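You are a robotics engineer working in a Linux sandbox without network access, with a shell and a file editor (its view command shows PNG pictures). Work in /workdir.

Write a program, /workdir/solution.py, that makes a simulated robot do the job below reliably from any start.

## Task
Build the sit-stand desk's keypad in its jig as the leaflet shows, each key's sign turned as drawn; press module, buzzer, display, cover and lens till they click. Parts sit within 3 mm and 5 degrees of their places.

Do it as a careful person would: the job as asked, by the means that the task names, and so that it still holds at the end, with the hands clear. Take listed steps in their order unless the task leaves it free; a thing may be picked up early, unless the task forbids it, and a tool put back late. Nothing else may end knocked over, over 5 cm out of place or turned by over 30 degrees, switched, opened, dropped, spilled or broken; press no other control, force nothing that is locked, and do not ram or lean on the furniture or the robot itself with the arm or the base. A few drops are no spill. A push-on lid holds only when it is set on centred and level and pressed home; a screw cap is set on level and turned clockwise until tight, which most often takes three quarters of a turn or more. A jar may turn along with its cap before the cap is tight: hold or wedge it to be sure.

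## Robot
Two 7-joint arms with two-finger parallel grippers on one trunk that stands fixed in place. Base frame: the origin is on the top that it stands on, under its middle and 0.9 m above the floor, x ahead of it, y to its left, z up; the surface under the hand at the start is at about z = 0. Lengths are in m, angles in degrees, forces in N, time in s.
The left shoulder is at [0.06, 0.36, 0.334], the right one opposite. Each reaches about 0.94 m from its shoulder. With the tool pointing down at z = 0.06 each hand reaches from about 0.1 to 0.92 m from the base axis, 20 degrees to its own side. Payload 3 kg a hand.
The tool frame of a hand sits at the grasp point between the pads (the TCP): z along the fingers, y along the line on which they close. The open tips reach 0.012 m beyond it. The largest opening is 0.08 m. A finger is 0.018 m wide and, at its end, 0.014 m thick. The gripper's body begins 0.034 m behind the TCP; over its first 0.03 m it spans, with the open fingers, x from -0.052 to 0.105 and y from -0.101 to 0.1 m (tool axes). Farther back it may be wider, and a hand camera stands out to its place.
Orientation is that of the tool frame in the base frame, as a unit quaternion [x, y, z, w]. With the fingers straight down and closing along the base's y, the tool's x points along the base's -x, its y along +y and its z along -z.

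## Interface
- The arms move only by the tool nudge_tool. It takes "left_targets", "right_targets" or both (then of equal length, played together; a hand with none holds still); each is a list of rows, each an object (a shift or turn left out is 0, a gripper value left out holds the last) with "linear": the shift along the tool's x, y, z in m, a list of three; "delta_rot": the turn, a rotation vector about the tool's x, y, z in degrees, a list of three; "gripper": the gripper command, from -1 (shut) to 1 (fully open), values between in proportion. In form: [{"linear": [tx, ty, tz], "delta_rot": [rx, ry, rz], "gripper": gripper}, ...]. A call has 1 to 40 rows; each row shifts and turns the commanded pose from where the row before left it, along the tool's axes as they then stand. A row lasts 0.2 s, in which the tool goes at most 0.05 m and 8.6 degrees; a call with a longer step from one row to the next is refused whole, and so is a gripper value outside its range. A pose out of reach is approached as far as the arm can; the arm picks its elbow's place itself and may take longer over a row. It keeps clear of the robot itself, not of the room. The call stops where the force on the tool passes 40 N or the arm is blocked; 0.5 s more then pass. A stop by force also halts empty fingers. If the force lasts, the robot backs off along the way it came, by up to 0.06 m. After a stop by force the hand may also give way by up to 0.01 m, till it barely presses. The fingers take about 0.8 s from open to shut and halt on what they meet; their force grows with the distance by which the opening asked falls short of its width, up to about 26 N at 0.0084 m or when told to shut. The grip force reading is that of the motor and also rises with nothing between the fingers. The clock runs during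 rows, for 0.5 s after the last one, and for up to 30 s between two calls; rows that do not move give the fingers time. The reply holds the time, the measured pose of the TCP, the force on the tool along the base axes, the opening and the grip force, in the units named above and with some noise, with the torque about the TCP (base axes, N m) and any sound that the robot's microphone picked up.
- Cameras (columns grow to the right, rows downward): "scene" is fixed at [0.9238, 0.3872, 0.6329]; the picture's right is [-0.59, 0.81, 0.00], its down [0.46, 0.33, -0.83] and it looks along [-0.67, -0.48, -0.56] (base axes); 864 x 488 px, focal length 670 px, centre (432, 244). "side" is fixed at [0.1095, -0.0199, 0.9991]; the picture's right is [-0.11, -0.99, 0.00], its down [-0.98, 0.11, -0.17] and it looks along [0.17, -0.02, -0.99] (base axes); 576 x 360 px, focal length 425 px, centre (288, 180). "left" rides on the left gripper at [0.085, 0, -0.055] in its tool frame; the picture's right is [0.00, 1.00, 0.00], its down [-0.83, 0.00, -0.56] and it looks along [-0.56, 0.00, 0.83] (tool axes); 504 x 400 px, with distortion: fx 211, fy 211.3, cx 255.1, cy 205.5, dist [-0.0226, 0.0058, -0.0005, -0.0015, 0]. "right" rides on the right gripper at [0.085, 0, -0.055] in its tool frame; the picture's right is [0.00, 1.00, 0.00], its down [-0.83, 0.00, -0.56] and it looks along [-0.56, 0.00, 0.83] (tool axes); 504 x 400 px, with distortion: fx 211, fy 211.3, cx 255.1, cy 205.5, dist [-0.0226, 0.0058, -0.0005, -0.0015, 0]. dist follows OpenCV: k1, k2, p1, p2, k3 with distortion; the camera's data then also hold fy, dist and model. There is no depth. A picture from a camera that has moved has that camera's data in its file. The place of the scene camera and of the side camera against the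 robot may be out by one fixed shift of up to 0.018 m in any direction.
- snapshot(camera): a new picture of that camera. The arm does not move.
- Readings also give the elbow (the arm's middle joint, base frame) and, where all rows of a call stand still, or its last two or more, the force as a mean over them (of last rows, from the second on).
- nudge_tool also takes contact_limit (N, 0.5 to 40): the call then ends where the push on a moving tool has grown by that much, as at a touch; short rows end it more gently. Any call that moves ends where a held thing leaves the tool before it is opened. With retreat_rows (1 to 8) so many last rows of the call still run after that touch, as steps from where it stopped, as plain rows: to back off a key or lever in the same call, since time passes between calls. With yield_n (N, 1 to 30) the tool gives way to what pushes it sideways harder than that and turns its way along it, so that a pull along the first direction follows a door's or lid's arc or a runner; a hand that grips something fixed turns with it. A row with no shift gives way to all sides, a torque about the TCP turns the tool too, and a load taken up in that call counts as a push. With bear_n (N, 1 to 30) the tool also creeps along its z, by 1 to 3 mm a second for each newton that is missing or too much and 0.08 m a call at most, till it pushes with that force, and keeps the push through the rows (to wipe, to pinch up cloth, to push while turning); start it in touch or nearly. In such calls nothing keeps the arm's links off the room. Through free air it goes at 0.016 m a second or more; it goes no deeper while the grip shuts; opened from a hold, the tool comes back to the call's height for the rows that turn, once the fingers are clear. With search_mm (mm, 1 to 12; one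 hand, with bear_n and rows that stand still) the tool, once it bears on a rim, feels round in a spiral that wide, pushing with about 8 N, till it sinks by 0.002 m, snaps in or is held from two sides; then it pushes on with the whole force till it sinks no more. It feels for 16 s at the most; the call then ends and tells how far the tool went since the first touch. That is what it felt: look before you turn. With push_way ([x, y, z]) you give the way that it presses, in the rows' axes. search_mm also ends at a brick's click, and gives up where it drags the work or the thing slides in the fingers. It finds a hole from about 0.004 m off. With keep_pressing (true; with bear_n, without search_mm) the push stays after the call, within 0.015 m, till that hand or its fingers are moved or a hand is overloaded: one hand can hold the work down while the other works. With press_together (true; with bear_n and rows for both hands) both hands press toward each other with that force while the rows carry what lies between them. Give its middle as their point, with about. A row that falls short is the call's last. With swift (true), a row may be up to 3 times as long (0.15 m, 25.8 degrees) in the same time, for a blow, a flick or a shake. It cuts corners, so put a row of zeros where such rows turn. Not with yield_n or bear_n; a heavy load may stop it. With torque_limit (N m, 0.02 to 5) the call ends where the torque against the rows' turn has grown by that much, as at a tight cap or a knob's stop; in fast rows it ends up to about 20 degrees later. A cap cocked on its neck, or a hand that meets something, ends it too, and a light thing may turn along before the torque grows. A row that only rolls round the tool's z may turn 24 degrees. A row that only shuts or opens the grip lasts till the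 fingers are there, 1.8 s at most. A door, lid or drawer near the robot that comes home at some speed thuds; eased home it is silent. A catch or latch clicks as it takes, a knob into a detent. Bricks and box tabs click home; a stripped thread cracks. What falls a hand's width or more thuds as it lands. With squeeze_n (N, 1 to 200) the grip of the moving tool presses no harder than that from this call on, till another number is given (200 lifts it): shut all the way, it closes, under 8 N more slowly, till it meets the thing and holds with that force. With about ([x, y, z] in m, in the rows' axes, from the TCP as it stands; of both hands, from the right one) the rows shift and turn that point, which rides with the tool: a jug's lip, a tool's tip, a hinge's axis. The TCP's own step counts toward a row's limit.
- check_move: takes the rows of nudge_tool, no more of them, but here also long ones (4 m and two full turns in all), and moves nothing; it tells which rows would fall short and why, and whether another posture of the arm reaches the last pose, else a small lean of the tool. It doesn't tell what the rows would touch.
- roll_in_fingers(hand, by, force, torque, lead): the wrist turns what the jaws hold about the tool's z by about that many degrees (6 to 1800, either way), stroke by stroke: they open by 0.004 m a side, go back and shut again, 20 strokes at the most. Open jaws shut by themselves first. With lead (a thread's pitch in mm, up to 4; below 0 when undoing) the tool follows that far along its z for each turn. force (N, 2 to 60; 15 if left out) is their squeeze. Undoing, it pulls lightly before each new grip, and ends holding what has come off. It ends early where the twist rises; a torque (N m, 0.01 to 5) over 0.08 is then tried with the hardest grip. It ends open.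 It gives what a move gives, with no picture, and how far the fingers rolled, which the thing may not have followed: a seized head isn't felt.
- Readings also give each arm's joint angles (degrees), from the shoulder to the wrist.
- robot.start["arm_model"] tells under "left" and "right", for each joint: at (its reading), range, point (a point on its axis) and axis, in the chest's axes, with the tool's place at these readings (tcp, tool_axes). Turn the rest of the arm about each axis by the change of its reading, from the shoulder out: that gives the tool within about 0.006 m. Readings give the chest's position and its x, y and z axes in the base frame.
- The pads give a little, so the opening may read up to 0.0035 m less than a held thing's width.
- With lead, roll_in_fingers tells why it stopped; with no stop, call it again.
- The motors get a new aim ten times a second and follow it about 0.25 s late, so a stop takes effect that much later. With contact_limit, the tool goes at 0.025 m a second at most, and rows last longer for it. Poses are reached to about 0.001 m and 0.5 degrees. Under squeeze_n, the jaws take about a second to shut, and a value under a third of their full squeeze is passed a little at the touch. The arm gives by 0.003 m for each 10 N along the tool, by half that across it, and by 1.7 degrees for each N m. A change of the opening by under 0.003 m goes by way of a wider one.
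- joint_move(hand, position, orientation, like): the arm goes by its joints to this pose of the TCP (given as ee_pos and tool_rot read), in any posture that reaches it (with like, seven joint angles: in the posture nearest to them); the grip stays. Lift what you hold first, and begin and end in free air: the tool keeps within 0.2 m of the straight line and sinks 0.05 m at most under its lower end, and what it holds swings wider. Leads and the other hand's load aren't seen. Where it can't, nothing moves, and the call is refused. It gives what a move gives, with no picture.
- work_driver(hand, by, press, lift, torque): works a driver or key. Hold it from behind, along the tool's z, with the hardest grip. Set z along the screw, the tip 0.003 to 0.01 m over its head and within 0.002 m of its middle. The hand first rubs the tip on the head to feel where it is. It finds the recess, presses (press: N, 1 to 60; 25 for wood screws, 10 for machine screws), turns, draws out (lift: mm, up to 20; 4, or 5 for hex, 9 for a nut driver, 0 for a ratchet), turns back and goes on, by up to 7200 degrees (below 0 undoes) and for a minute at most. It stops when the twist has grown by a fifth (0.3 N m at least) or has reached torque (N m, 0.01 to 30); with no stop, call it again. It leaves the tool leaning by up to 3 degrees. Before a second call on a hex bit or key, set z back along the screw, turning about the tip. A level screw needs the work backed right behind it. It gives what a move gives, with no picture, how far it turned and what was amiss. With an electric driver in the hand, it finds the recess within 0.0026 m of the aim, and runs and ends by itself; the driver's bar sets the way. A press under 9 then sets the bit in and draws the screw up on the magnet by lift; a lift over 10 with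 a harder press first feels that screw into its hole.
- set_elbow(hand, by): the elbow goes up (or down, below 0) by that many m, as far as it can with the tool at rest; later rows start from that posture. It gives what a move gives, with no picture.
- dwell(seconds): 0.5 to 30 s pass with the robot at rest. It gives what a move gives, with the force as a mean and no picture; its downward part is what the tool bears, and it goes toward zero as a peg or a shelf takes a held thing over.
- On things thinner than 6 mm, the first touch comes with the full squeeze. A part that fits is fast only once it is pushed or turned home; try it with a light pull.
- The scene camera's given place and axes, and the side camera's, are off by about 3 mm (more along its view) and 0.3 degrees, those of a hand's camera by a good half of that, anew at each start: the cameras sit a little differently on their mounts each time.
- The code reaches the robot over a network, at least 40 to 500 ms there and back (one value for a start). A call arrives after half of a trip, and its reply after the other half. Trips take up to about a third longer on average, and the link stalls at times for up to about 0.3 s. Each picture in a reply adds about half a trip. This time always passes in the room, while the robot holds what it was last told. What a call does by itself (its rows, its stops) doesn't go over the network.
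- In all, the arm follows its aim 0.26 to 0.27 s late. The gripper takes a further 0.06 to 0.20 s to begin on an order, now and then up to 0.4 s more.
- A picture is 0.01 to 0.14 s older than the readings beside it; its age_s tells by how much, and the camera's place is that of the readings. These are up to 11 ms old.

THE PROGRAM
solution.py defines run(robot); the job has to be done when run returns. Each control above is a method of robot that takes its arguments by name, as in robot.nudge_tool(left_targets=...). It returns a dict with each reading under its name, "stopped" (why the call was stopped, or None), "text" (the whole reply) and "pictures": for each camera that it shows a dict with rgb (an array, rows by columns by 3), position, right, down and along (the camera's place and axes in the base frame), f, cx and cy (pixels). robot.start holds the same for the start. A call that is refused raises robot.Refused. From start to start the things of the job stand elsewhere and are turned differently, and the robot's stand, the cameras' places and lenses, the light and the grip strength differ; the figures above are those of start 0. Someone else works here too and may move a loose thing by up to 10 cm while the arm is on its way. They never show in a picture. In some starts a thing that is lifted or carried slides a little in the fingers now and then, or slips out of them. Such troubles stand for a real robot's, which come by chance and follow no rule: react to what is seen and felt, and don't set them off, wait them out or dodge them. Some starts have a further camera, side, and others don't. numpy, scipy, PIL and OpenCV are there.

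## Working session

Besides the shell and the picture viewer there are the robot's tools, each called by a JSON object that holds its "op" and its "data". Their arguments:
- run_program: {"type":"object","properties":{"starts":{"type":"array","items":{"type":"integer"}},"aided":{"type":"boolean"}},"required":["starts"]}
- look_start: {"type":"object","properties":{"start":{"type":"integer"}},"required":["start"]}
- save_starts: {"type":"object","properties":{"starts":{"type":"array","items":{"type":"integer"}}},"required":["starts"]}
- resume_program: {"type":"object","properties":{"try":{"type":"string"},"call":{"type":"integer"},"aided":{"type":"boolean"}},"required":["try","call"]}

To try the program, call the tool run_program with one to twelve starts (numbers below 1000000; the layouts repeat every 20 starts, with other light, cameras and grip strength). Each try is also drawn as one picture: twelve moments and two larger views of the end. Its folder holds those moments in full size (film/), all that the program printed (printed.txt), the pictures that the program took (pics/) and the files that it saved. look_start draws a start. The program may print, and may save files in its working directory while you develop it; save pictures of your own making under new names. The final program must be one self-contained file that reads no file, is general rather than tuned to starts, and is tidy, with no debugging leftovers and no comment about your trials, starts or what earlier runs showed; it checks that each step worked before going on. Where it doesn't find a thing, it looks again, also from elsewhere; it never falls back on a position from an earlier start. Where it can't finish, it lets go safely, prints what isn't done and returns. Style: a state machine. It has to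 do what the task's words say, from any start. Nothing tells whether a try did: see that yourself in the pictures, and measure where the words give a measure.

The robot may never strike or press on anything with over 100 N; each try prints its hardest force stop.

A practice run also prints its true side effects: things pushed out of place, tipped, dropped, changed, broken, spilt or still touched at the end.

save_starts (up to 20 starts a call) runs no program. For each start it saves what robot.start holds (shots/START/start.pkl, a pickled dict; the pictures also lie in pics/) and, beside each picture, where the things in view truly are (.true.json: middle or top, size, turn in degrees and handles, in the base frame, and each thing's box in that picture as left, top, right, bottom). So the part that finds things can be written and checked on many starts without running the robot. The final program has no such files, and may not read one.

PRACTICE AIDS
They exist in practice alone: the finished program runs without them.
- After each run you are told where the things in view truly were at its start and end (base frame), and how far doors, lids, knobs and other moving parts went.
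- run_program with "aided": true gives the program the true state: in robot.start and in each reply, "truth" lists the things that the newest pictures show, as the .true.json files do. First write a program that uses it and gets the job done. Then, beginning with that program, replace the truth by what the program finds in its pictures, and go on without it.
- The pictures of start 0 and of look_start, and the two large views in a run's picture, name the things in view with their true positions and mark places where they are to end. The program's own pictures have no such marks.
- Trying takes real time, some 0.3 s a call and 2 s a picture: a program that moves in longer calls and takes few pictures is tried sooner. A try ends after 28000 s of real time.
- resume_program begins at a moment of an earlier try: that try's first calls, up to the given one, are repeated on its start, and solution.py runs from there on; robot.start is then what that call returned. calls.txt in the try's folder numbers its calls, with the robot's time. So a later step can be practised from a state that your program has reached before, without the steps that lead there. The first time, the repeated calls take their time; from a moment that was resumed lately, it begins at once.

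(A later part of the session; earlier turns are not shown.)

```bash
cd /workdir; cat src/h_job.py
```

```text
# ---------------------------------------------------------------- the job

# Where each hand's camera looks straight down from, for the left arm; the right one is its mirror image.
SURVEY_SPOTS = [(0.36, 0.38), (0.41, 0.30), (0.41, 0.19), (0.41, 0.08), (0.41, -0.03),
                (0.23, -0.03), (0.23, 0.08), (0.23, 0.19), (0.25, 0.29)]
OVERHEAD = 34       # the pitch at which the camera looks straight down


class State(Enum):
    CLEAR_VIEW = auto()
    FIND_LEAFLET = auto()
    SURVEY = auto()
    NEXT_STEP = auto()
    SEARCH = auto()
    CHOOSE_GRASP = auto()
    INSPECT = auto()
    PICK = auto()
    CARRY = auto()
    INSERT = auto()
    LAY_DOWN = auto()
    CHECK = auto()
    PRESS = auto()
    RECOVER = auto()
    LEAVE = auto()
    END = auto()


# How often a state may come up within one step before the job gives up.
LIMITS = {State.SURVEY: 3, State.SEARCH: 14, State.INSPECT: 30, State.INSERT: 12, State.LAY_DOWN: 12,
          State.PRESS: 6, State.RECOVER: 12}


class Job:
    """The state machine. Each state is a method of the same name that returns the next state."""

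    def __init__(self, robot):
        self.arms = [Arm(robot, 'right'), Arm(robot, 'left')]
        self.bench = Bench()
        self.planner = Planner(self.bench, self.arms)
        self.step = self.plan = None
        self.held = self.grip = None        # the thing in the hand, and its pose in the tool frame
        self.inspected = None               # the thing that was last measured from close by
        self.last_seen = None               # where to look first for a thing that is missing
        self.spoilt = []                    # grasps that went wrong
        self.searches = self.misses = self.presses = self.clicks_before = 0
        self.visits = Counter()

    def run(self):
        state = State.CLEAR_VIEW
        while state is not State.END:
            self.visits[state] += 1
            if self.visits[state] > LIMITS.get(state, np.inf):
                state = State.LEAVE
            try:
                state = getattr(self, state.name.lower())()
            except Trouble as trouble:
                print(f'{self.step.kind.name if self.step else "Preparing"}: {trouble}')
                state = State.RECOVER

    # -------- moving and looking

    def use(self, arm):
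        """Puts the other arm out of the way."""
        if arm is not self.arm:
            self.park()
            self.arm = arm

    def park(self):
        if not self.arm.resting:
            self.travel(self.arm.rest)

    def route_to(self, goal):
        routes = self.planner.routes(self.arm, goal, self.arm.width, self.held, self.grip)
        return next((route for route in itertools.islice(routes, 6) if self.arm.can_reach(*route)), None)

    def go(self, *goals, **options):
        if not self.arm.move(*goals, **options):
            raise Trouble(self.arm.stopped or 'the hand did not arrive')

    def travel(self, goal):
        route = self.route_to(goal)
        if route is None:
            raise Trouble('no free way for the hand')
        self.go(*route)

    def can_work_at(self, tool):
        above = backed_off(tool, HOVER)
        return (self.arm.can_reach(above, tool)
                or self.arm.can_reach(inward(self.arm.aim), inward(above), above, tool))

    def look_from(self, poses):
        """A picture from the first of the poses that the hand can take; the list is empty if there is none."""
        for pose in poses:
            if (self.arm.effort(pose) < 10
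                    and self.planner.fits(pose, self.arm.width, self.bench.obstacles(), margin=5 * MM)
                    and self.can_work_at(pose)):
                route = self.route_to(pose)
                if route:
                    self.go(*route)
                    return [self.arm.look()]
        return []

    def second_look(self, point, tool):
        """A picture of a point from another side than the camera has with the tool at a pose."""
        yaw, lean, _ = self.arm.wrist(tool)
        pitch = lean @ turn(Z, yaw) @ Y
        pitches = [other for other in (25, 10, 0, 40, -10) if abs(other - pitch) > 18]
        poses = [looking_at(point, yaw + more, other, distance)
                 for more in (0, 30, -30) for other in pitches for distance in (0.14, 0.17)]
        return self.look_from(poses + [backed_off(tool, 2.5 * HOVER)])

    def scan(self, shift=0.0):
        """Pictures of the whole work place, taken by both hands."""
        views = []
        for arm in sorted(self.arms, key=lambda arm: arm.resting):
            self.use(arm)
            if arm.width < 0.07:
                arm.set_width(FULL_OPENING)
            own = []
            for x, y in SURVEY_SPOTS:
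                own += self.look_from(looking_at((x + more, (y + shift) * arm.sign, 0), -90 * arm.sign, OVERHEAD, 0.21)
                                      for more in (0, 0.03, 0.06, -0.03))
            if own:
                arm.mount.balance(own)
            views += own
        if not views:
            raise Trouble('the hands cannot look over the work place')
        return views

    def calibrate(self):
        """Measures the jig and how the working hand's camera sits, from several sides."""
        arm, bench, views = self.arm, self.bench, []
        for yaw, pitch, distance in ((90, 30, 0.16), (90, 0, 0.13), (180, 0, 0.13), (0, -10, 0.15), (0, 30, 0.16)):
            views += self.look_from([looking_at(bench.jig[:3, 3], -yaw * arm.sign, pitch, distance)])
        fit = fit_shape(JIG.shape, bench.jig, views, (5, 5, 0.1, 0.1, 0.1, 2), (8, 6, 4, 3, 2, 1.5), mount=arm.mount)
        if len(views) < 2 or fit.score < 0.6:
            raise Trouble('the jig cannot be measured')
        return fit.pose

    # -------- states: getting to know the work place

    def clear_view(self):
        for arm in self.arms:
            self.arm = arm
            x, y, z = arm.pose[:3, 3]
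            self.go(tool_pose((x, y, max(z, 0.35)), 0), tool_pose((min(x, 0.38), y, 0.35), 0), arm.rest)
            if arm.opening < 0.075:
                arm.set_width(FULL_OPENING)
        return State.FIND_LEAFLET

    def find_leaflet(self):
        for arm, pitch in itertools.product(self.arms, (-10, -20)):
            self.use(arm)
            views = [view for y in (0.12, -0.08)
                     for view in self.look_from([tool_pose((0.34, y * arm.sign, 0.22), 0, pitch)])]
            self.bench.leaflet = len(views) == 2 and locate_leaflet(*views) or None
            if self.bench.leaflet:
                return State.SURVEY
        print('The leaflet is not to be seen.')
        return State.LEAVE

    def survey(self):
        bench = self.bench
        views = self.scan(0.03 * (self.visits[State.SURVEY] - 1))
        bench.mat = locate_mat(views)
        bench.jig = bench.mat and bench.find_jig(views)
        if bench.jig is None:
            return State.SURVEY
        jigs = []
        for arm in sorted(self.arms, key=lambda arm: arm.resting):
            self.use(arm)
            jigs.append(self.calibrate())
        bench.jig = flat_pose([*np.mean(jigs, axis=0)[:2, 3], JIG_TOP], np.mean([yaw_of(jig) for jig in jigs]))
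        for view in views:
            view.remount()
        bench.mat = locate_mat(views)
        bench.search(views, bench.missing())
        return State.NEXT_STEP

    def next_step(self):
        self.step = next((step for step in STEPS if step not in self.bench.built), None)
        self.visits.clear()
        self.spoilt, self.last_seen, self.searches = [], None, 0
        return State.CHOOSE_GRASP if self.step else State.LEAVE

    def search(self):
        """Looks for the missing parts: first around where one was last, then everywhere."""
        bench, before = self.bench, len(self.bench.loose)
        self.searches += 1
        if self.searches > 4:
            print(f'The {self.step.kind.name} is not to be found.')
            return State.LEAVE
        if self.searches == 1 and self.last_seen is not None:
            if self.arm.width < 0.05:
                self.arm.set_width(FULL_OPENING)
            yaw, views = self.arm.wrist(self.arm.aim)[0], []
            for shift in (0.05 * Y, -0.05 * Y):
                views += self.look_from(looking_at(self.last_seen + shift + more * X, other, OVERHEAD, 0.17)
                                        for more in (0, -0.05, 0.05) for other in (yaw, -90 * self.arm.sign))
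        else:
            views = self.scan(0.025 * (self.searches - 2))
        if views:
            bench.drop_vanished(views)
            for on_things in (False, True):
                bench.search(views, bench.missing(), on_things)
        if self.searches == 3 and len(bench.loose) == before:
            bench.mistaken.clear()
        self.inspected = None
        return State.CHOOSE_GRASP

    # -------- states: taking a part

    def choose_grasp(self):
        bench, planner = self.bench, self.planner
        things = [thing for thing in bench.loose if thing.kind is self.step.kind]
        if not things:
            return State.SEARCH
        in_the_way = [other for other in bench.loose if other not in things
                      and any(other.distance_to(thing) < 0.03 for thing in things)]
        usable = {}
        for plans in (planner.direct_plans(self.step, things), planner.shifting_plans(things),
                      planner.shifting_plans(in_the_way)):
            tried = 0
            for plan in plans:
                if usable.get(id(plan.seating), {}).get(plan.arm) is False or any(
                        arm is plan.arm and np.less(gap_between(grasp, plan.grasp), (3 * MM, 20)).all()
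                        for arm, grasp in self.spoilt):
                    continue
                self.use(plan.arm)
                if plan.seating is not None and not usable.setdefault(id(plan.seating), {}).setdefault(
                        plan.arm, self.can_work_at(plan.seating)):
                    continue
                if self.can_work_at(plan.grasp):
                    self.plan = plan
                    distance, angle = gap_between(self.arm.pose, backed_off(plan.grasp, HOVER))
                    ready = self.inspected is plan.thing and distance < 0.012 and angle < 12
                    return State.PICK if ready else State.INSPECT
                tried += 1
                if tried > (12 if plan.seating is not None else 80):
                    break
        self.spoilt = []
        for thing in things:
            bench.loose.remove(thing)
        self.last_seen = things[0].centre
        raise Trouble('there is no way to take it')

    def inspect(self):
        plan, arm, bench = self.plan, self.arm, self.bench
        thing, hover = plan.thing, backed_off(plan.grasp, HOVER)
        self.inspected, self.last_seen = None, thing.centre
        if abs(arm.width - plan.opening) > 4 * MM:
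            arm.set_width(plan.opening)
        views = self.second_look(thing.centre, plan.grasp)
        route = self.route_to(hover)
        if route is None:
            self.spoilt.append((arm, plan.grasp))
            return State.CHOOSE_GRASP
        self.go(*route)
        views.append(arm.look())
        count, before = len(bench.loose), Thing(thing.kind, thing.pose)
        if bench.measure(thing, views):
            self.inspected, self.searches = thing, 0
        else:
            bench.loose.remove(thing)
            bench.mistaken.append(before)
        bench.drop_vanished(views)
        if len(bench.loose) < count:
            bench.search(views, bench.missing())
        return State.CHOOSE_GRASP

    def pick(self):
        plan, arm = self.plan, self.arm
        thing, self.inspected = plan.thing, None
        if abs(arm.width - plan.opening) > 3 * MM:
            arm.set_width(plan.opening)
        self.go(backed_off(plan.grasp, HOVER))
        self.spoilt.append((arm, plan.grasp))
        for distance in (HOVER - 8 * MM, 8 * MM):
            arrived = arm.feel(plan.grasp[:3, 2] * distance, limit=4, step=min(4 * MM, distance / 4))
            if not arrived and gap_between(arm.pose, plan.grasp)[0] > 2 * MM:
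                raise Trouble('the fingers met something on the way down')
            if distance > 8 * MM:
                arm.settle(backed_off(plan.grasp, 8 * MM))
        if arrived:
            arm.settle(plan.grasp)
        arm.set_width(0)
        grip = grip_of(thing, arm.pose)
        width = width_in(thing.kind, grip)
        if not -4 * MM < arm.opening - width < 2 * MM:
            arm.set_width(plan.opening)
            raise Trouble('the fingers did not close on it')
        self.held, self.grip, arm.width = thing, grip, width
        self.bench.loose.remove(thing)
        self.misses = self.presses = 0
        if not arm.feel(12 * MM * Z, limit=8, step=4 * MM):
            raise Trouble(arm.stopped or 'it does not come up')
        self.spoilt.pop()
        return State.LAY_DOWN if plan.seat is None else State.CARRY

    def lay_down(self):
        arm, held, bench = self.arm, self.held, self.bench
        for tool in itertools.islice(self.planner.layings(arm, held, self.grip, arm.width), 30):
            route = arm.effort(tool) < 6 and self.can_work_at(tool) and self.route_to(shifted(tool, 12 * MM * Z))
            if route:
                self.go(*route)
                break
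        arm.feel(-Z * (apply(arm.pose, hand_points(arm.width, held, self.grip))[:, 2].min() - MAT_TOP + 3 * MM))
        self.last_seen = apply(arm.pose @ self.grip, held.kind.shape.centre)
        held.pose = arm.pose @ self.grip
        self.release(10 * MM)
        if tilt_of(held.pose) < 8:
            bench.loose.append(held)
        self.searches = 0
        return State.CHOOSE_GRASP if held in bench.loose else State.SEARCH

    def release(self, spare):
        self.arm.set_width(self.arm.width + spare)
        self.held = None
        self.go(backed_off(self.arm.aim, HOVER), step=0.02)

    # -------- states: putting a part in

    def tool_goal(self):
        return self.bench.place_of(self.step) @ inverse(self.step.pose) @ self.plan.seat @ inverse(self.grip)

    def carry(self):
        arm, step = self.arm, self.step
        hover = shifted(self.tool_goal(), Z * (step.entry + 18) * MM)
        if gap_between(arm.pose, hover)[0] < 0.03:
            self.go(hover)
        else:
            self.travel(hover)
        view = arm.look()
        if not self.grip_holds(view):
            print(f'{step.kind.name}: it has slid in the fingers')
            return State.LAY_DOWN
        self.bench.line_up(step.guide, [view], step.kind.shape.blocks_at(view.tool @ self.grip, 1 * MM))
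        return State.INSERT

    def grip_holds(self, view):
        """Measures the held part in the fingers. Tells whether it can still be put in."""
        shape, axes, expected = self.held.kind.shape, view.tool[:3, :3], view.tool @ self.grip
        if abs(self.arm.opening - self.arm.width) > 4 * MM:
            return False
        freedom = (0.5, 0.2, 1.0, 0.1, 3, 0.1)
        plain = fit_shape(shape, expected, [view], freedom, (3, 2, 1.5), axes=axes)
        starts = [slide(shape, shape.turned(expected, turn(self.grip[1, :3], pitch)), [view], 6 * MM,
                        axes=(0.3 * axes[:, 0], axes[:, 2])).pose for pitch in (0, -6, 6, -14, 14)]
        best = max([fit_shape(shape, start, [view], freedom, (3, 2, 1.5), axes=axes) for start in starts],
                   key=lambda fit: fit.score)
        fit = best if best.score > plain.score + 0.1 else plain
        distance, angle = gap_between(shape.turned(expected, np.eye(3)), fit.pose)
        return distance < 1.3 * MM and angle < 3.5 and fit.score > 0.25

    def insert(self):
        arm, step = self.arm, self.step
        goal = self.tool_goal()
        rest = max(0.0, step.floor - step.kind.tips) * MM

        def is_in():
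            return arm.pose[2, 3] - goal[2, 3] < rest + 1.3 * MM

        above = shifted(goal, Z * (step.entry + 2) * MM)
        self.go(above, step=0.01)
        arm.settle(above)
        self.clicks_before = arm.clicks
        arm.feel(-Z * (step.entry + 5) * MM)
        if not is_in() and arm.clicks == self.clicks_before:
            arm.bear(8, search_mm=3)
        if not is_in() and arm.clicks == self.clicks_before:
            print(f'{step.kind.name}: it does not go in')
            self.go(shifted(arm.aim, Z * (step.entry + 4) * MM), step=0.004)
            self.misses += 1
            return State.CARRY if self.misses < 2 else State.LAY_DOWN
        if step.clicks:
            arm.bear(14)
        self.release(6 * MM)
        return State.CHECK

    def check(self):
        arm, step, bench = self.arm, self.step, self.bench
        place = bench.place_of(step)
        views = [arm.look()] + self.second_look(place[:3, 3], arm.aim)
        thing = bench.measure_placed(step, views)
        shift = thing.pose[:3, 3] - bench.place_of(step)[:3, 3]
        clicked = arm.clicks > self.clicks_before
        on_place = thing.score > 0.4 and np.linalg.norm(shift[:2]) < 2 * MM and shift[2] < 6 * MM
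        home = on_place and shift[2] < 1.5 * MM and tilt_of(thing.pose) < 4
        if clicked and step.clicks or home and not step.clicks:
            bench.built[step] = thing if home else Thing(step.kind, bench.place_of(step))
            return State.NEXT_STEP
        if on_place and self.presses < 2:
            return State.PRESS
        self.last_seen, self.searches = place[:3, 3], 0
        if thing.score > FOUND:
            bench.loose.append(thing)
        raise Trouble('it is not home')

    def press(self):
        arm, step = self.arm, self.step
        size, place = step.kind.shape.size, self.bench.place_of(step)
        self.presses += 1
        arm.set_width(max(0.0, size[1] - 0.026) if size[1] > 0.03 else 0.0)
        yaw = yaw_of(self.plan.seating @ make_pose(rotation=DOWN))
        for share in (0,) if step.kind.small else (0, -0.42, 0.42):
            top = tool_pose(apply(place, (share * size[0], 0, size[2] + TIP)), yaw)
            self.travel(shifted(top, 10 * MM * Z))
            arm.feel(-14 * MM * Z)
            arm.bear(22 if step.clicks else 6)
            self.go(backed_off(arm.aim, HOVER), step=0.02)
        arm.set_width(size[1] + 0.02)
        return State.CHECK

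    # -------- states: when it goes wrong, and the end

    def recover(self):
        arm = self.arm
        if self.bench.jig is None or self.step is None:
            arm.move(backed_off(arm.aim, 0.02))
            return State.SURVEY if self.bench.leaflet else State.CLEAR_VIEW
        if self.held:
            self.last_seen, self.searches = arm.pose[:3, 3] * [1, 1, 0], 0
            arm.send([{}] * 3, arm.aim)
            if arm.opening > arm.width - 4 * MM:
                return State.LAY_DOWN
            self.held = None
            arm.set_width(arm.width + 6 * MM)
        arm.move(backed_off(arm.aim, max(0.0, CARRY_HEIGHT + TIP - arm.pose[2, 3])), step=0.01)
        self.inspected = None
        return State.CHOOSE_GRASP

    def leave(self):
        arm = self.arm
        if self.held:
            arm.feel(-Z * arm.pose[2, 3])
            arm.set_width(arm.width + 8 * MM)
            self.held = None
            arm.move(backed_off(arm.aim, HOVER), step=0.02)
        try:
            self.park()
        except Trouble:
            arm.move(shifted(arm.aim, 0.1 * Z))
        left = [step.kind.name for step in STEPS if step not in self.bench.built]
        print('Not done: ' + ', '.join(left) if left else 'The keypad is built.')
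        return State.END


def run(robot):
    cv2.setNumThreads(1)
    Job(robot).run()
```

```bash
cd /workdir; cat src/c_vision.py src/d_search.py
```

```text
# ---------------------------------------------------------------- pictures and edge fitting

CAMERA = make_pose((0.085, 0, -0.055), turn(Y, -34.25) @ turn(Z, 90))
FULL_OPENING = 0.08
TIP = 12 * MM


def finger_blocks(opening):
    """The two fingers in the tool frame."""
    inner = opening / MM / 2
    return [Block.of((-wide, wide), (side * (inner + near), side * (inner + far)), span)
            for wide, near, far, span in ((9, 0, 14, (-7, 12)), (10, 6, 21, (-18, -3)), (11, 8, 28, (-34, -18)))
            for side in (-1, 1)]


@dataclass
class Mount:
    """What is known of one hand camera's errors."""
    error: np.ndarray = field(default_factory=lambda: np.zeros(7))      # shift, turn and scale in its own frame
    offsets: list = field(default_factory=list)                         # its stated places against the tool's
    white: np.ndarray = field(default_factory=lambda: np.ones(3))       # the table's colour in its pictures

    def balance(self, views):
        pixels = np.concatenate([view.rgb[:250:5, ::5].reshape(-1, 3) for view in views])
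        by_blue = pixels[np.argsort(pixels[:, 2] / (pixels[:, 0] + 1))]
        self.white = np.median(by_blue[len(pixels) // 12:len(pixels) // 3], axis=0)


def likeness(rgb, colour):
    """From 0 to 1: how much white-balanced pixels look like a colour, in shade or with some gloss."""
    rgb = np.maximum(rgb, 0) + 0.02
    hue = np.stack([np.log(rgb[..., 0] / rgb[..., 1]), np.log(rgb[..., 2] / rgb[..., 1])], -1)
    strength = np.hypot(*colour[:2])
    along = np.array(colour[:2]) / strength
    return np.exp(-((hue @ along - strength) / (0.08 + 0.35 * strength)) ** 2
                  - ((hue @ [-along[1], along[0]]) / (0.07 + 0.15 * strength)) ** 2
                  - ((np.log(rgb.mean(-1)) - colour[2]) / 0.8) ** 2)


def grain_of(rgb, faint):
    """Each spot's edge direction as a doubled angle, with a strength that levels off at 1."""
    tone = np.log(np.maximum(rgb, 0) + 0.1).astype(np.float32)
    slope = cv2.Sobel(tone, -1, 1, 0, scale=1 / 8) + 1j * cv2.Sobel(tone, -1, 0, 1, scale=1 / 8)
    doubled = (slope ** 2).sum(-1)
    doubled /= np.abs(doubled) + faint ** 2
    return np.stack([doubled.real, doubled.imag], -1)


class View:
    """One picture of a hand camera, with the pose of the tool that carried it."""

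    def __init__(self, picture, tool, opening, mount):
        self.rgb = cv2.GaussianBlur(np.asarray(picture['rgb'], np.float32), (0, 0), 0.5)
        axes = Rotation.from_matrix(np.c_[picture['right'], picture['down'], picture['along']])
        self.stated = make_pose(picture['position'], axes.as_matrix())
        self.focal = np.array([picture['f'], picture.get('fy', picture['f'])])
        self.centre = np.array([picture['cx'], picture['cy']])
        self.distortion = np.array(picture.get('dist', np.zeros(5)), float)
        self.mount = mount
        mount.offsets.append(self.stated[:3, 3] - (tool @ CAMERA)[:3, 3])
        self.remount()
        self.open = np.zeros(self.rgb.shape[:2], np.uint8)
        self.open[4:-4, 4:-4] = 1
        for block in [*finger_blocks(opening), Block.of((-24, 22), (-102, 102), (-60, -34))]:
            outline = self.project(block.at(self.tool, 1.0 * MM).skin(0.03))
            cv2.fillConvexPoly(self.open, cv2.convexHull(outline.round().astype(np.int32)), 0)

    def remount(self):
        """Takes over what the mount knows by now."""
        error, nominal = self.mount.error, shifted(self.stated, -np.median(self.mount.offsets, axis=0))
        self.tool = nominal @ inverse(CAMERA)
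        self.camera = nominal @ make_pose(error[:3], turn(error[3:6]))
        self.eye = self.camera[:3, 3]
        self.zoom = 1 + error[6]

    @cached_property
    def grain(self):
        return grain_of(self.rgb / self.mount.white, 0.12)

    def project(self, points):
        local = (np.asarray(points) - self.eye) @ self.camera[:3, :3]
        depth = np.maximum(local[..., 2], 1e-3)
        x, y = np.clip(local[..., 0] / depth, -3, 3), np.clip(local[..., 1] / depth, -3, 3)
        k1, k2, p1, p2, k3 = self.distortion
        r2 = np.minimum(x * x + y * y, 3)
        radial = 1 + r2 * (k1 + r2 * (k2 + r2 * k3))
        bent = np.stack([x * radial + 2 * p1 * x * y + p2 * (r2 + 2 * x * x),
                         y * radial + p1 * (r2 + 2 * y * y) + 2 * p2 * x * y], -1)
        return bent * self.focal * self.zoom + self.centre

    def rays(self, pixels):
        plain = (np.asarray(pixels, float).reshape(-1, 1, 2) - self.centre) / (self.focal * self.zoom)
        ideal = cv2.undistortPoints(plain, np.eye(3), self.distortion)[:, 0]
        return unit(np.c_[ideal, np.ones(len(ideal))] @ self.camera[:3, :3].T)

    def sample(self, pixels):
        pixels = np.asarray(pixels, np.float32)
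        return cv2.remap(self.rgb, pixels[..., 0], pixels[..., 1], cv2.INTER_CUBIC, None, cv2.BORDER_REPLICATE)

    def colours(self, points):
        pixels = self.project(points if points.ndim == 3 else points[None])
        return self.sample(pixels).reshape(points.shape) / self.mount.white

    def shows(self, points, blocks=()):
        pixels = np.clip(self.project(points).round().astype(int), 0, np.array(self.open.shape[::-1]) - 1)
        shown = self.open[pixels[..., 1], pixels[..., 0]] > 0
        for block in blocks:
            shown &= ~block.hides(points, self.eye)
        return shown

    def outline(self, shape, pose, blocks):
        """A shape's edge points that show in the picture, their pixels and the way the edges run there."""
        points, tangents = shape.seen_from(apply(inverse(pose), self.eye))
        shown = self.shows(apply(pose, points), blocks)
        pixels = self.project(apply(pose, points[shown]))
        return points[shown], pixels, unit(self.project(apply(pose, (points + 1e-4 * tangents)[shown])) - pixels)

    def find_edges(self, pixels, along, reach):
        """Looks across each model edge: where the picture's edge lies, its normal and its strength."""
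        normals = np.c_[-along[:, 1], along[:, 0]]
        steps = np.arange(-reach - 1, reach + 1.01, 0.25)
        across = pixels[:, None] + normals[:, None] * steps[:, None]
        profile = sum(self.sample(across + k * along[:, None]) for k in (-1, 0, 1)) / 3
        slope = np.linalg.norm(profile[:, 4:] - profile[:, :-4], axis=2)
        before, middle, after = slope[:, :-2], slope[:, 1:-1], slope[:, 2:]
        steps = steps[3:-3]
        peaks = np.where((middle > before) & (middle >= after), middle, 0)
        best = np.arange(len(pixels)), (np.sqrt(peaks) * np.exp(-(steps / reach) ** 2)).argmax(1)
        bend = np.minimum(before[best] - 2 * middle[best] + after[best], -1e-6)
        offsets = steps[best[1]] + 0.25 * np.clip(0.5 * (before[best] - after[best]) / bend, -1, 1)
        return pixels + normals * offsets[:, None], normals, peaks[best]


@dataclass
class Fit:
    pose: np.ndarray
    score: float
    count: int

    @property
    def evidence(self):
        """Grows with each edge point that is found and falls with each one that is missing."""
        return self.count * (self.score - 0.3)


def slide(shape, start, views, reach, blocks=(), axes=(X, Y)):
    """Tries all shifts along two axes up to a reach, for where the pictures' edges run most like the shape's."""
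    centre = apply(start, shape.centre)
    step = min(np.linalg.norm(view.eye - centre) / view.focal[0] for view in views)
    ticks = np.linspace(-reach, reach, 2 * int(reach / step) + 1)
    shifts = np.stack(np.meshgrid(ticks, ticks), -1).reshape(-1, 2) @ axes
    total, count = np.zeros(len(shifts)), 0
    for view in views:
        _, pixels, along = view.outline(shape, start, blocks)
        if len(pixels):
            moved = pixels + (view.project(centre + shifts) - view.project(centre))[:, None]
            doubled = -(along @ [1, 1j]) ** 2
            grain = cv2.remap(view.grain, moved.astype(np.float32), None, cv2.INTER_LINEAR)
            total += grain.reshape(len(shifts), -1) @ np.c_[doubled.real, doubled.imag].ravel()
            count += len(pixels)
    return Fit(shifted(start, shifts[total.argmax()]), total.max() / max(count, 1), count)


def fit_shape(shape, start, views, freedom, reaches=(5, 3, 2, 1.5), blocks=(), axes=np.eye(3), mount=None):
    """Moves a shape until its edges lie on the pictures' edges.

    freedom holds how far it may plausibly be from start: three shifts (mm) and three turns
    (degrees) along axes. If mount is given, the camera's mount is fitted too.
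    The score is the share of the edge points that found a clear edge right under them.
    """
    scale = np.r_[np.array(freedom[:3]) * MM, freedom[3:]]
    if mount is not None:
        scale = np.r_[scale, [3 * MM] * 3, [0.3] * 3, 0.002]
        first_error = mount.error
    pivot = apply(start, shape.centre)

    def pose_for(state):
        change = state * scale
        if mount is not None:
            mount.error = first_error + change[6:]
            for view in views:
                view.remount()
        rotation = turn(axes @ change[3:6])
        return make_pose(pivot - rotation @ pivot + axes @ change[:3], rotation) @ start

    def misses(state):
        pose = pose_for(state)
        return np.concatenate([((view.project(apply(pose, points)) - found) * normals).sum(1)
                               for view, points, found, normals in matches])

    state = np.zeros(len(scale))
    for reach in reaches:
        pose, matches, strengths = pose_for(state), [], []
        for view in views:
            points, pixels, along = view.outline(shape, pose, blocks)
            if len(points):
                found, normals, strength = view.find_edges(pixels, along, reach)
                matches.append((view, points, found, normals))
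                strengths.append(strength)
        if not matches:
            return Fit(pose, 0.0, 0)
        trust = np.clip((np.concatenate(strengths) - 2) / 8, 0, 1)
        miss = misses(state)
        slopes = np.stack([(misses(state + step) - miss) / 1e-3 for step in 1e-3 * np.eye(len(state))], 1)
        change = np.zeros(len(state))
        for width in (reach / 2, reach / 3, reach / 4, reach / 4):
            weights = trust / (1 + ((miss + slopes @ change) / width) ** 2) / (2 * width) ** 2
            weighted = slopes.T * weights
            change = -np.linalg.solve(weighted @ slopes + np.eye(len(state)), weighted @ miss + state)
        state = state + change
    score = np.mean(trust * np.exp(-(misses(state) / 0.8) ** 2))
    return Fit(pose_for(state), float(score), len(trust))


# ---------------------------------------------------------------- finding things in pictures

CUBE_TURNS = Rotation.create_group('O').as_matrix().round()
LEAFLET_SIZE = (420, 320)


@dataclass(eq=False)
class Thing:
    kind: Kind
    pose: np.ndarray
    score: float = 0.0

    @property
    def centre(self):
        return apply(self.pose, self.kind.shape.centre)

    def blocks(self, grow=0.0):
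        return self.kind.shape.blocks_at(self.pose, grow)

    def distance_to(self, other):
        points = np.r_[apply(self.pose, self.kind.shape.skin), [self.centre]]
        return min(block.distance(points).min() for block in other.blocks())

    def overlaps(self, other):
        return min(self.distance_to(other), other.distance_to(self)) < -2.5 * MM


class TopView:
    """Pictures laid flat on one level; each spot comes from the picture that sees it most steeply."""
    CELL = 1.5 * MM
    FLATTEST = 0.55

    def __init__(self, views, level, around=None, reach=0.22):
        middles = np.array([view.eye[:2] for view in views] if around is None else [around[:2]])
        self.level = level
        self.low = np.maximum(middles.min(0) - reach, (0.06, -0.6))
        high = np.minimum(middles.max(0) + reach, (0.6, 0.6))
        xs, ys = (np.arange(a, b, self.CELL) for a, b in zip(self.low, high))
        points = np.stack(np.broadcast_arrays(xs[None], ys[:, None], level), -1)
        self.rgb = np.ones(points.shape, np.float32)
        self.grain = np.zeros((*points.shape[:2], 2), np.float32)
        self.eyes = np.zeros(points.shape) + Z
        steepest = np.full(points.shape[:2], self.FLATTEST)
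        for view in views:
            shown = cv2.erode(view.shows(points).astype(np.uint8), np.ones((3, 3)))
            steep = shown * unit(view.eye - points)[..., 2]
            rgb, better = view.colours(points).astype(np.float32), steep > steepest
            self.rgb[better], self.eyes[better], steepest[better] = rgb[better], view.eye, steep[better]
            self.grain[better] = grain_of(rgb, 0.1)[better]
        self.grain = cv2.GaussianBlur(self.grain, (0, 0), 0.7)
        self.seen = steepest > self.FLATTEST

    def place(self, cells):
        return self.low + np.asarray(cells) * self.CELL

    def match(self, shape, rotation):
        """For each spot, how well the shape's outline fits with its centre there."""
        points, tangents = shape.seen_from(shape.centre + rotation.T @ [0.02, 0.02, 1])
        cells = np.round((points - shape.centre) @ rotation[:2].T / self.CELL).astype(int)
        doubled = -(tangents @ rotation[:2].T @ [1, 1j]) ** 2
        reach = np.abs(cells).max(0)
        stencil = np.zeros(2 * reach[::-1] + 1, complex)
        np.add.at(stencil, tuple((cells + reach).T[::-1]), doubled / np.abs(doubled).sum())
        return sum(cv2.filter2D(self.grain[..., i], -1, part.astype(np.float32), borderType=cv2.BORDER_CONSTANT)
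                   for i, part in enumerate((stencil.real, stencil.imag)))

    def candidates(self, kind, rest, count, taken=()):
        """The likeliest sightings (eye, point, rotation) of a thing that lies with one of its sides up."""
        size = np.abs(rest) @ kind.shape.size
        if abs(size[0] - size[1]) > 2 * MM:
            period = 180 if kind.small else kind.period
        else:
            period = 90 if kind.period else 1
        yaws = np.arange(0, period, min(15, 0.4 / size[:2].max()))
        matches = np.array([self.match(kind.shape, turn(Z, yaw) @ rest) for yaw in yaws])
        width = int(size[:2].min() / self.CELL) | 1
        colour = cv2.blur(cv2.dilate(likeness(self.rgb, kind.colour).astype(np.float32), np.ones((5, 5))), (width, width))
        score = matches.max(0) * np.sqrt(np.clip(colour / 0.5, 0.1, 1))
        for block in taken:
            outline = (block.skin(0.01)[:, :2] - self.low) / self.CELL
            cv2.fillConvexPoly(score, cv2.convexHull(outline.round().astype(np.int32)), 0)
        peaks = np.argwhere((score == cv2.dilate(score, np.ones((width, width)))) & (score > 0.08))
        peaks = sorted(peaks, key=lambda cell: -score[tuple(cell)])[:count]
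        return [(self.eyes[row, column], np.r_[self.place((column, row)), self.level],
                 turn(Z, yaws[matches[:, row, column].argmax()]) @ rest) for row, column in peaks]


def locate_mat(views):
    top = TopView(views, MAT_TOP)
    mask = ((likeness(top.rgb, MAT_COLOUR) > 0.4) & top.seen).astype(np.uint8)
    _, labels, stats, _ = cv2.connectedComponentsWithStats(cv2.morphologyEx(mask, cv2.MORPH_OPEN, np.ones((5, 5))))
    large = 1 + np.flatnonzero(stats[1:, cv2.CC_STAT_AREA] * top.CELL ** 2 > 0.04 ** 2)
    if not len(large):
        return None
    centre, size, yaw = cv2.minAreaRect(np.argwhere(np.isin(labels, large))[:, ::-1].astype(np.float32))
    return Block(flat_pose([*top.place(centre), MAT_TOP - 1], yaw), np.r_[(np.array(size) + 1) * top.CELL / 2, 1])


def locate_leaflet(first, second):
    """The leaflet's stand as a block behind its printed face, from two pictures of it."""
    sift = cv2.SIFT_create(contrastThreshold=0.015)
    (spots1, marks1), (spots2, marks2) = (
        sift.detectAndCompute(cv2.cvtColor(view.rgb, cv2.COLOR_RGB2GRAY).astype(np.uint8), view.open)
        for view in (first, second))
    pairs = [a for a, b in cv2.BFMatcher().knnMatch(marks1, marks2, k=2) if a.distance < 0.85 * b.distance]
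    rays1 = first.rays([spots1[pair.queryIdx].pt for pair in pairs])
    rays2 = second.rays([spots2[pair.trainIdx].pt for pair in pairs])
    across, base = np.cross(rays1, rays2), second.eye - first.eye
    lengths = (np.cross(base, rays2) * across).sum(1) / ((across ** 2).sum(1) + 1e-12)
    points = first.eye + rays1 * lengths[:, None]
    points = points[(np.abs(unit(across) @ base) < 3 * MM) & (lengths > 0) & (lengths < 0.7) & (points[:, 2] > 0.03)]
    if len(points) < 12:
        return None
    triples = points[np.random.default_rng(0).integers(len(points), size=(500, 3))]
    normals = unit(np.cross(triples[:, 1] - triples[:, 0], triples[:, 2] - triples[:, 0]))
    near = np.abs(normals @ points.T - (normals * triples[:, 0]).sum(1, keepdims=True)) < 3 * MM
    face = points[near[(near.sum(1) * (np.abs(normals[:, 0]) > 0.5)).argmax()]]
    if len(face) < 12:
        return None
    normal = np.linalg.svd(face - face.mean(0))[2][2]
    normal *= np.sign(normal[0])
    sideways = unit(np.cross(Z, normal))
    pose = make_pose(face.mean(0), np.c_[normal, sideways, np.cross(normal, sideways)])
    span = apply(inverse(pose), face)[:, 1] / MM
    foot = -pose[2, 3] / pose[2, 2] / MM
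    width, height = LEAFLET_SIZE
    return Block.of((0, 100), (span.max() - width, span.min() + width), (foot, foot + height)).at(pose)


def rests_of(kind):
    """The ways in which a thing can lie, the flat one first."""
    if not kind.small:
        return [np.eye(3)]
    square = abs(kind.shape.size[0] - kind.shape.size[1]) < MM
    return [np.eye(3), turn(X, 90)] + ([] if square else [turn(Y, 90)])


@cache
def lookalikes(kind):
    """The turns that leave a thing's rough outline as it is, but not the thing itself."""
    found = []
    for rotation in sorted(CUBE_TURNS, key=lambda r: -np.trace(r) - 10 * r[2, 2]):
        same_outline = abs(rotation[2, 2]) == 1 and np.allclose(np.abs(rotation) @ kind.shape.size, kind.shape.size)
        is_new = all((other.T @ rotation)[2, 2] < 1 or wrap(yaw_of(other.T @ rotation), kind.period or 90)
                     for other in found)
        if same_outline and is_new and (rotation[2, 2] > 0 or kind.small or kind is FRAME):
            found.append(rotation)
    return found


def colour_share(kind, pose, views, blocks=()):
    """From 0 to 1: how well the better half of a thing's surface shows its colour."""
    points = apply(pose, kind.body.at(np.eye(4), -min(1.2 * MM, kind.body.half.min())).skin(kind.body.half.max() / 4))
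    shares = []
    for view in views:
        shown = points[view.shows(points, blocks)]
        if len(shown) > 5:
            values = np.sort(likeness(view.colours(shown), kind.colour))
            shares.append(values[len(values) // 2:].mean())
    return max(shares, default=0.0)


def best_views(point, views, count=3):
    shown = [view for view in views if view.shows(point + 5 * MM * np.array([X, -X, Y, -Y])).all()]
    return sorted(shown, key=lambda view: np.linalg.norm(view.eye - point))[:count]


def lies_flat(pose):
    return np.abs(pose[2, :3]).max() > 0.999


def recognise(kind, starts, views, blocks=(), reach=6 * MM):
    """The thing of a kind that best explains the pictures near some rough poses."""
    shape = kind.shape
    slid = [slide(shape, shape.turned(start, rotation), views, reach, blocks)
            for start in starts for rotation in lookalikes(kind)]
    fits = [fit_shape(shape, rough.pose, views,
                      (2, 2, 0.2, 0.02, 0.02, 6) if lies_flat(rough.pose) else (2, 2, 1.5, 6, 6, 6), (3, 2, 1.5), blocks)
            for rough in sorted(slid, key=lambda fit: -fit.evidence)[:6]]
    fit = max(fits, key=lambda fit: fit.evidence * (1.1 if lies_flat(fit.pose) else 1))
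    freer = fit_shape(shape, fit.pose, views, (1, 1, 1, 4, 4, 3), (2, 1.5), blocks)
    if freer.score > fit.score + 0.06:
        fit = freer
    return Thing(kind, fit.pose, fit.score * min(1.0, 0.3 + 1.4 * colour_share(kind, fit.pose, views, blocks)))
```

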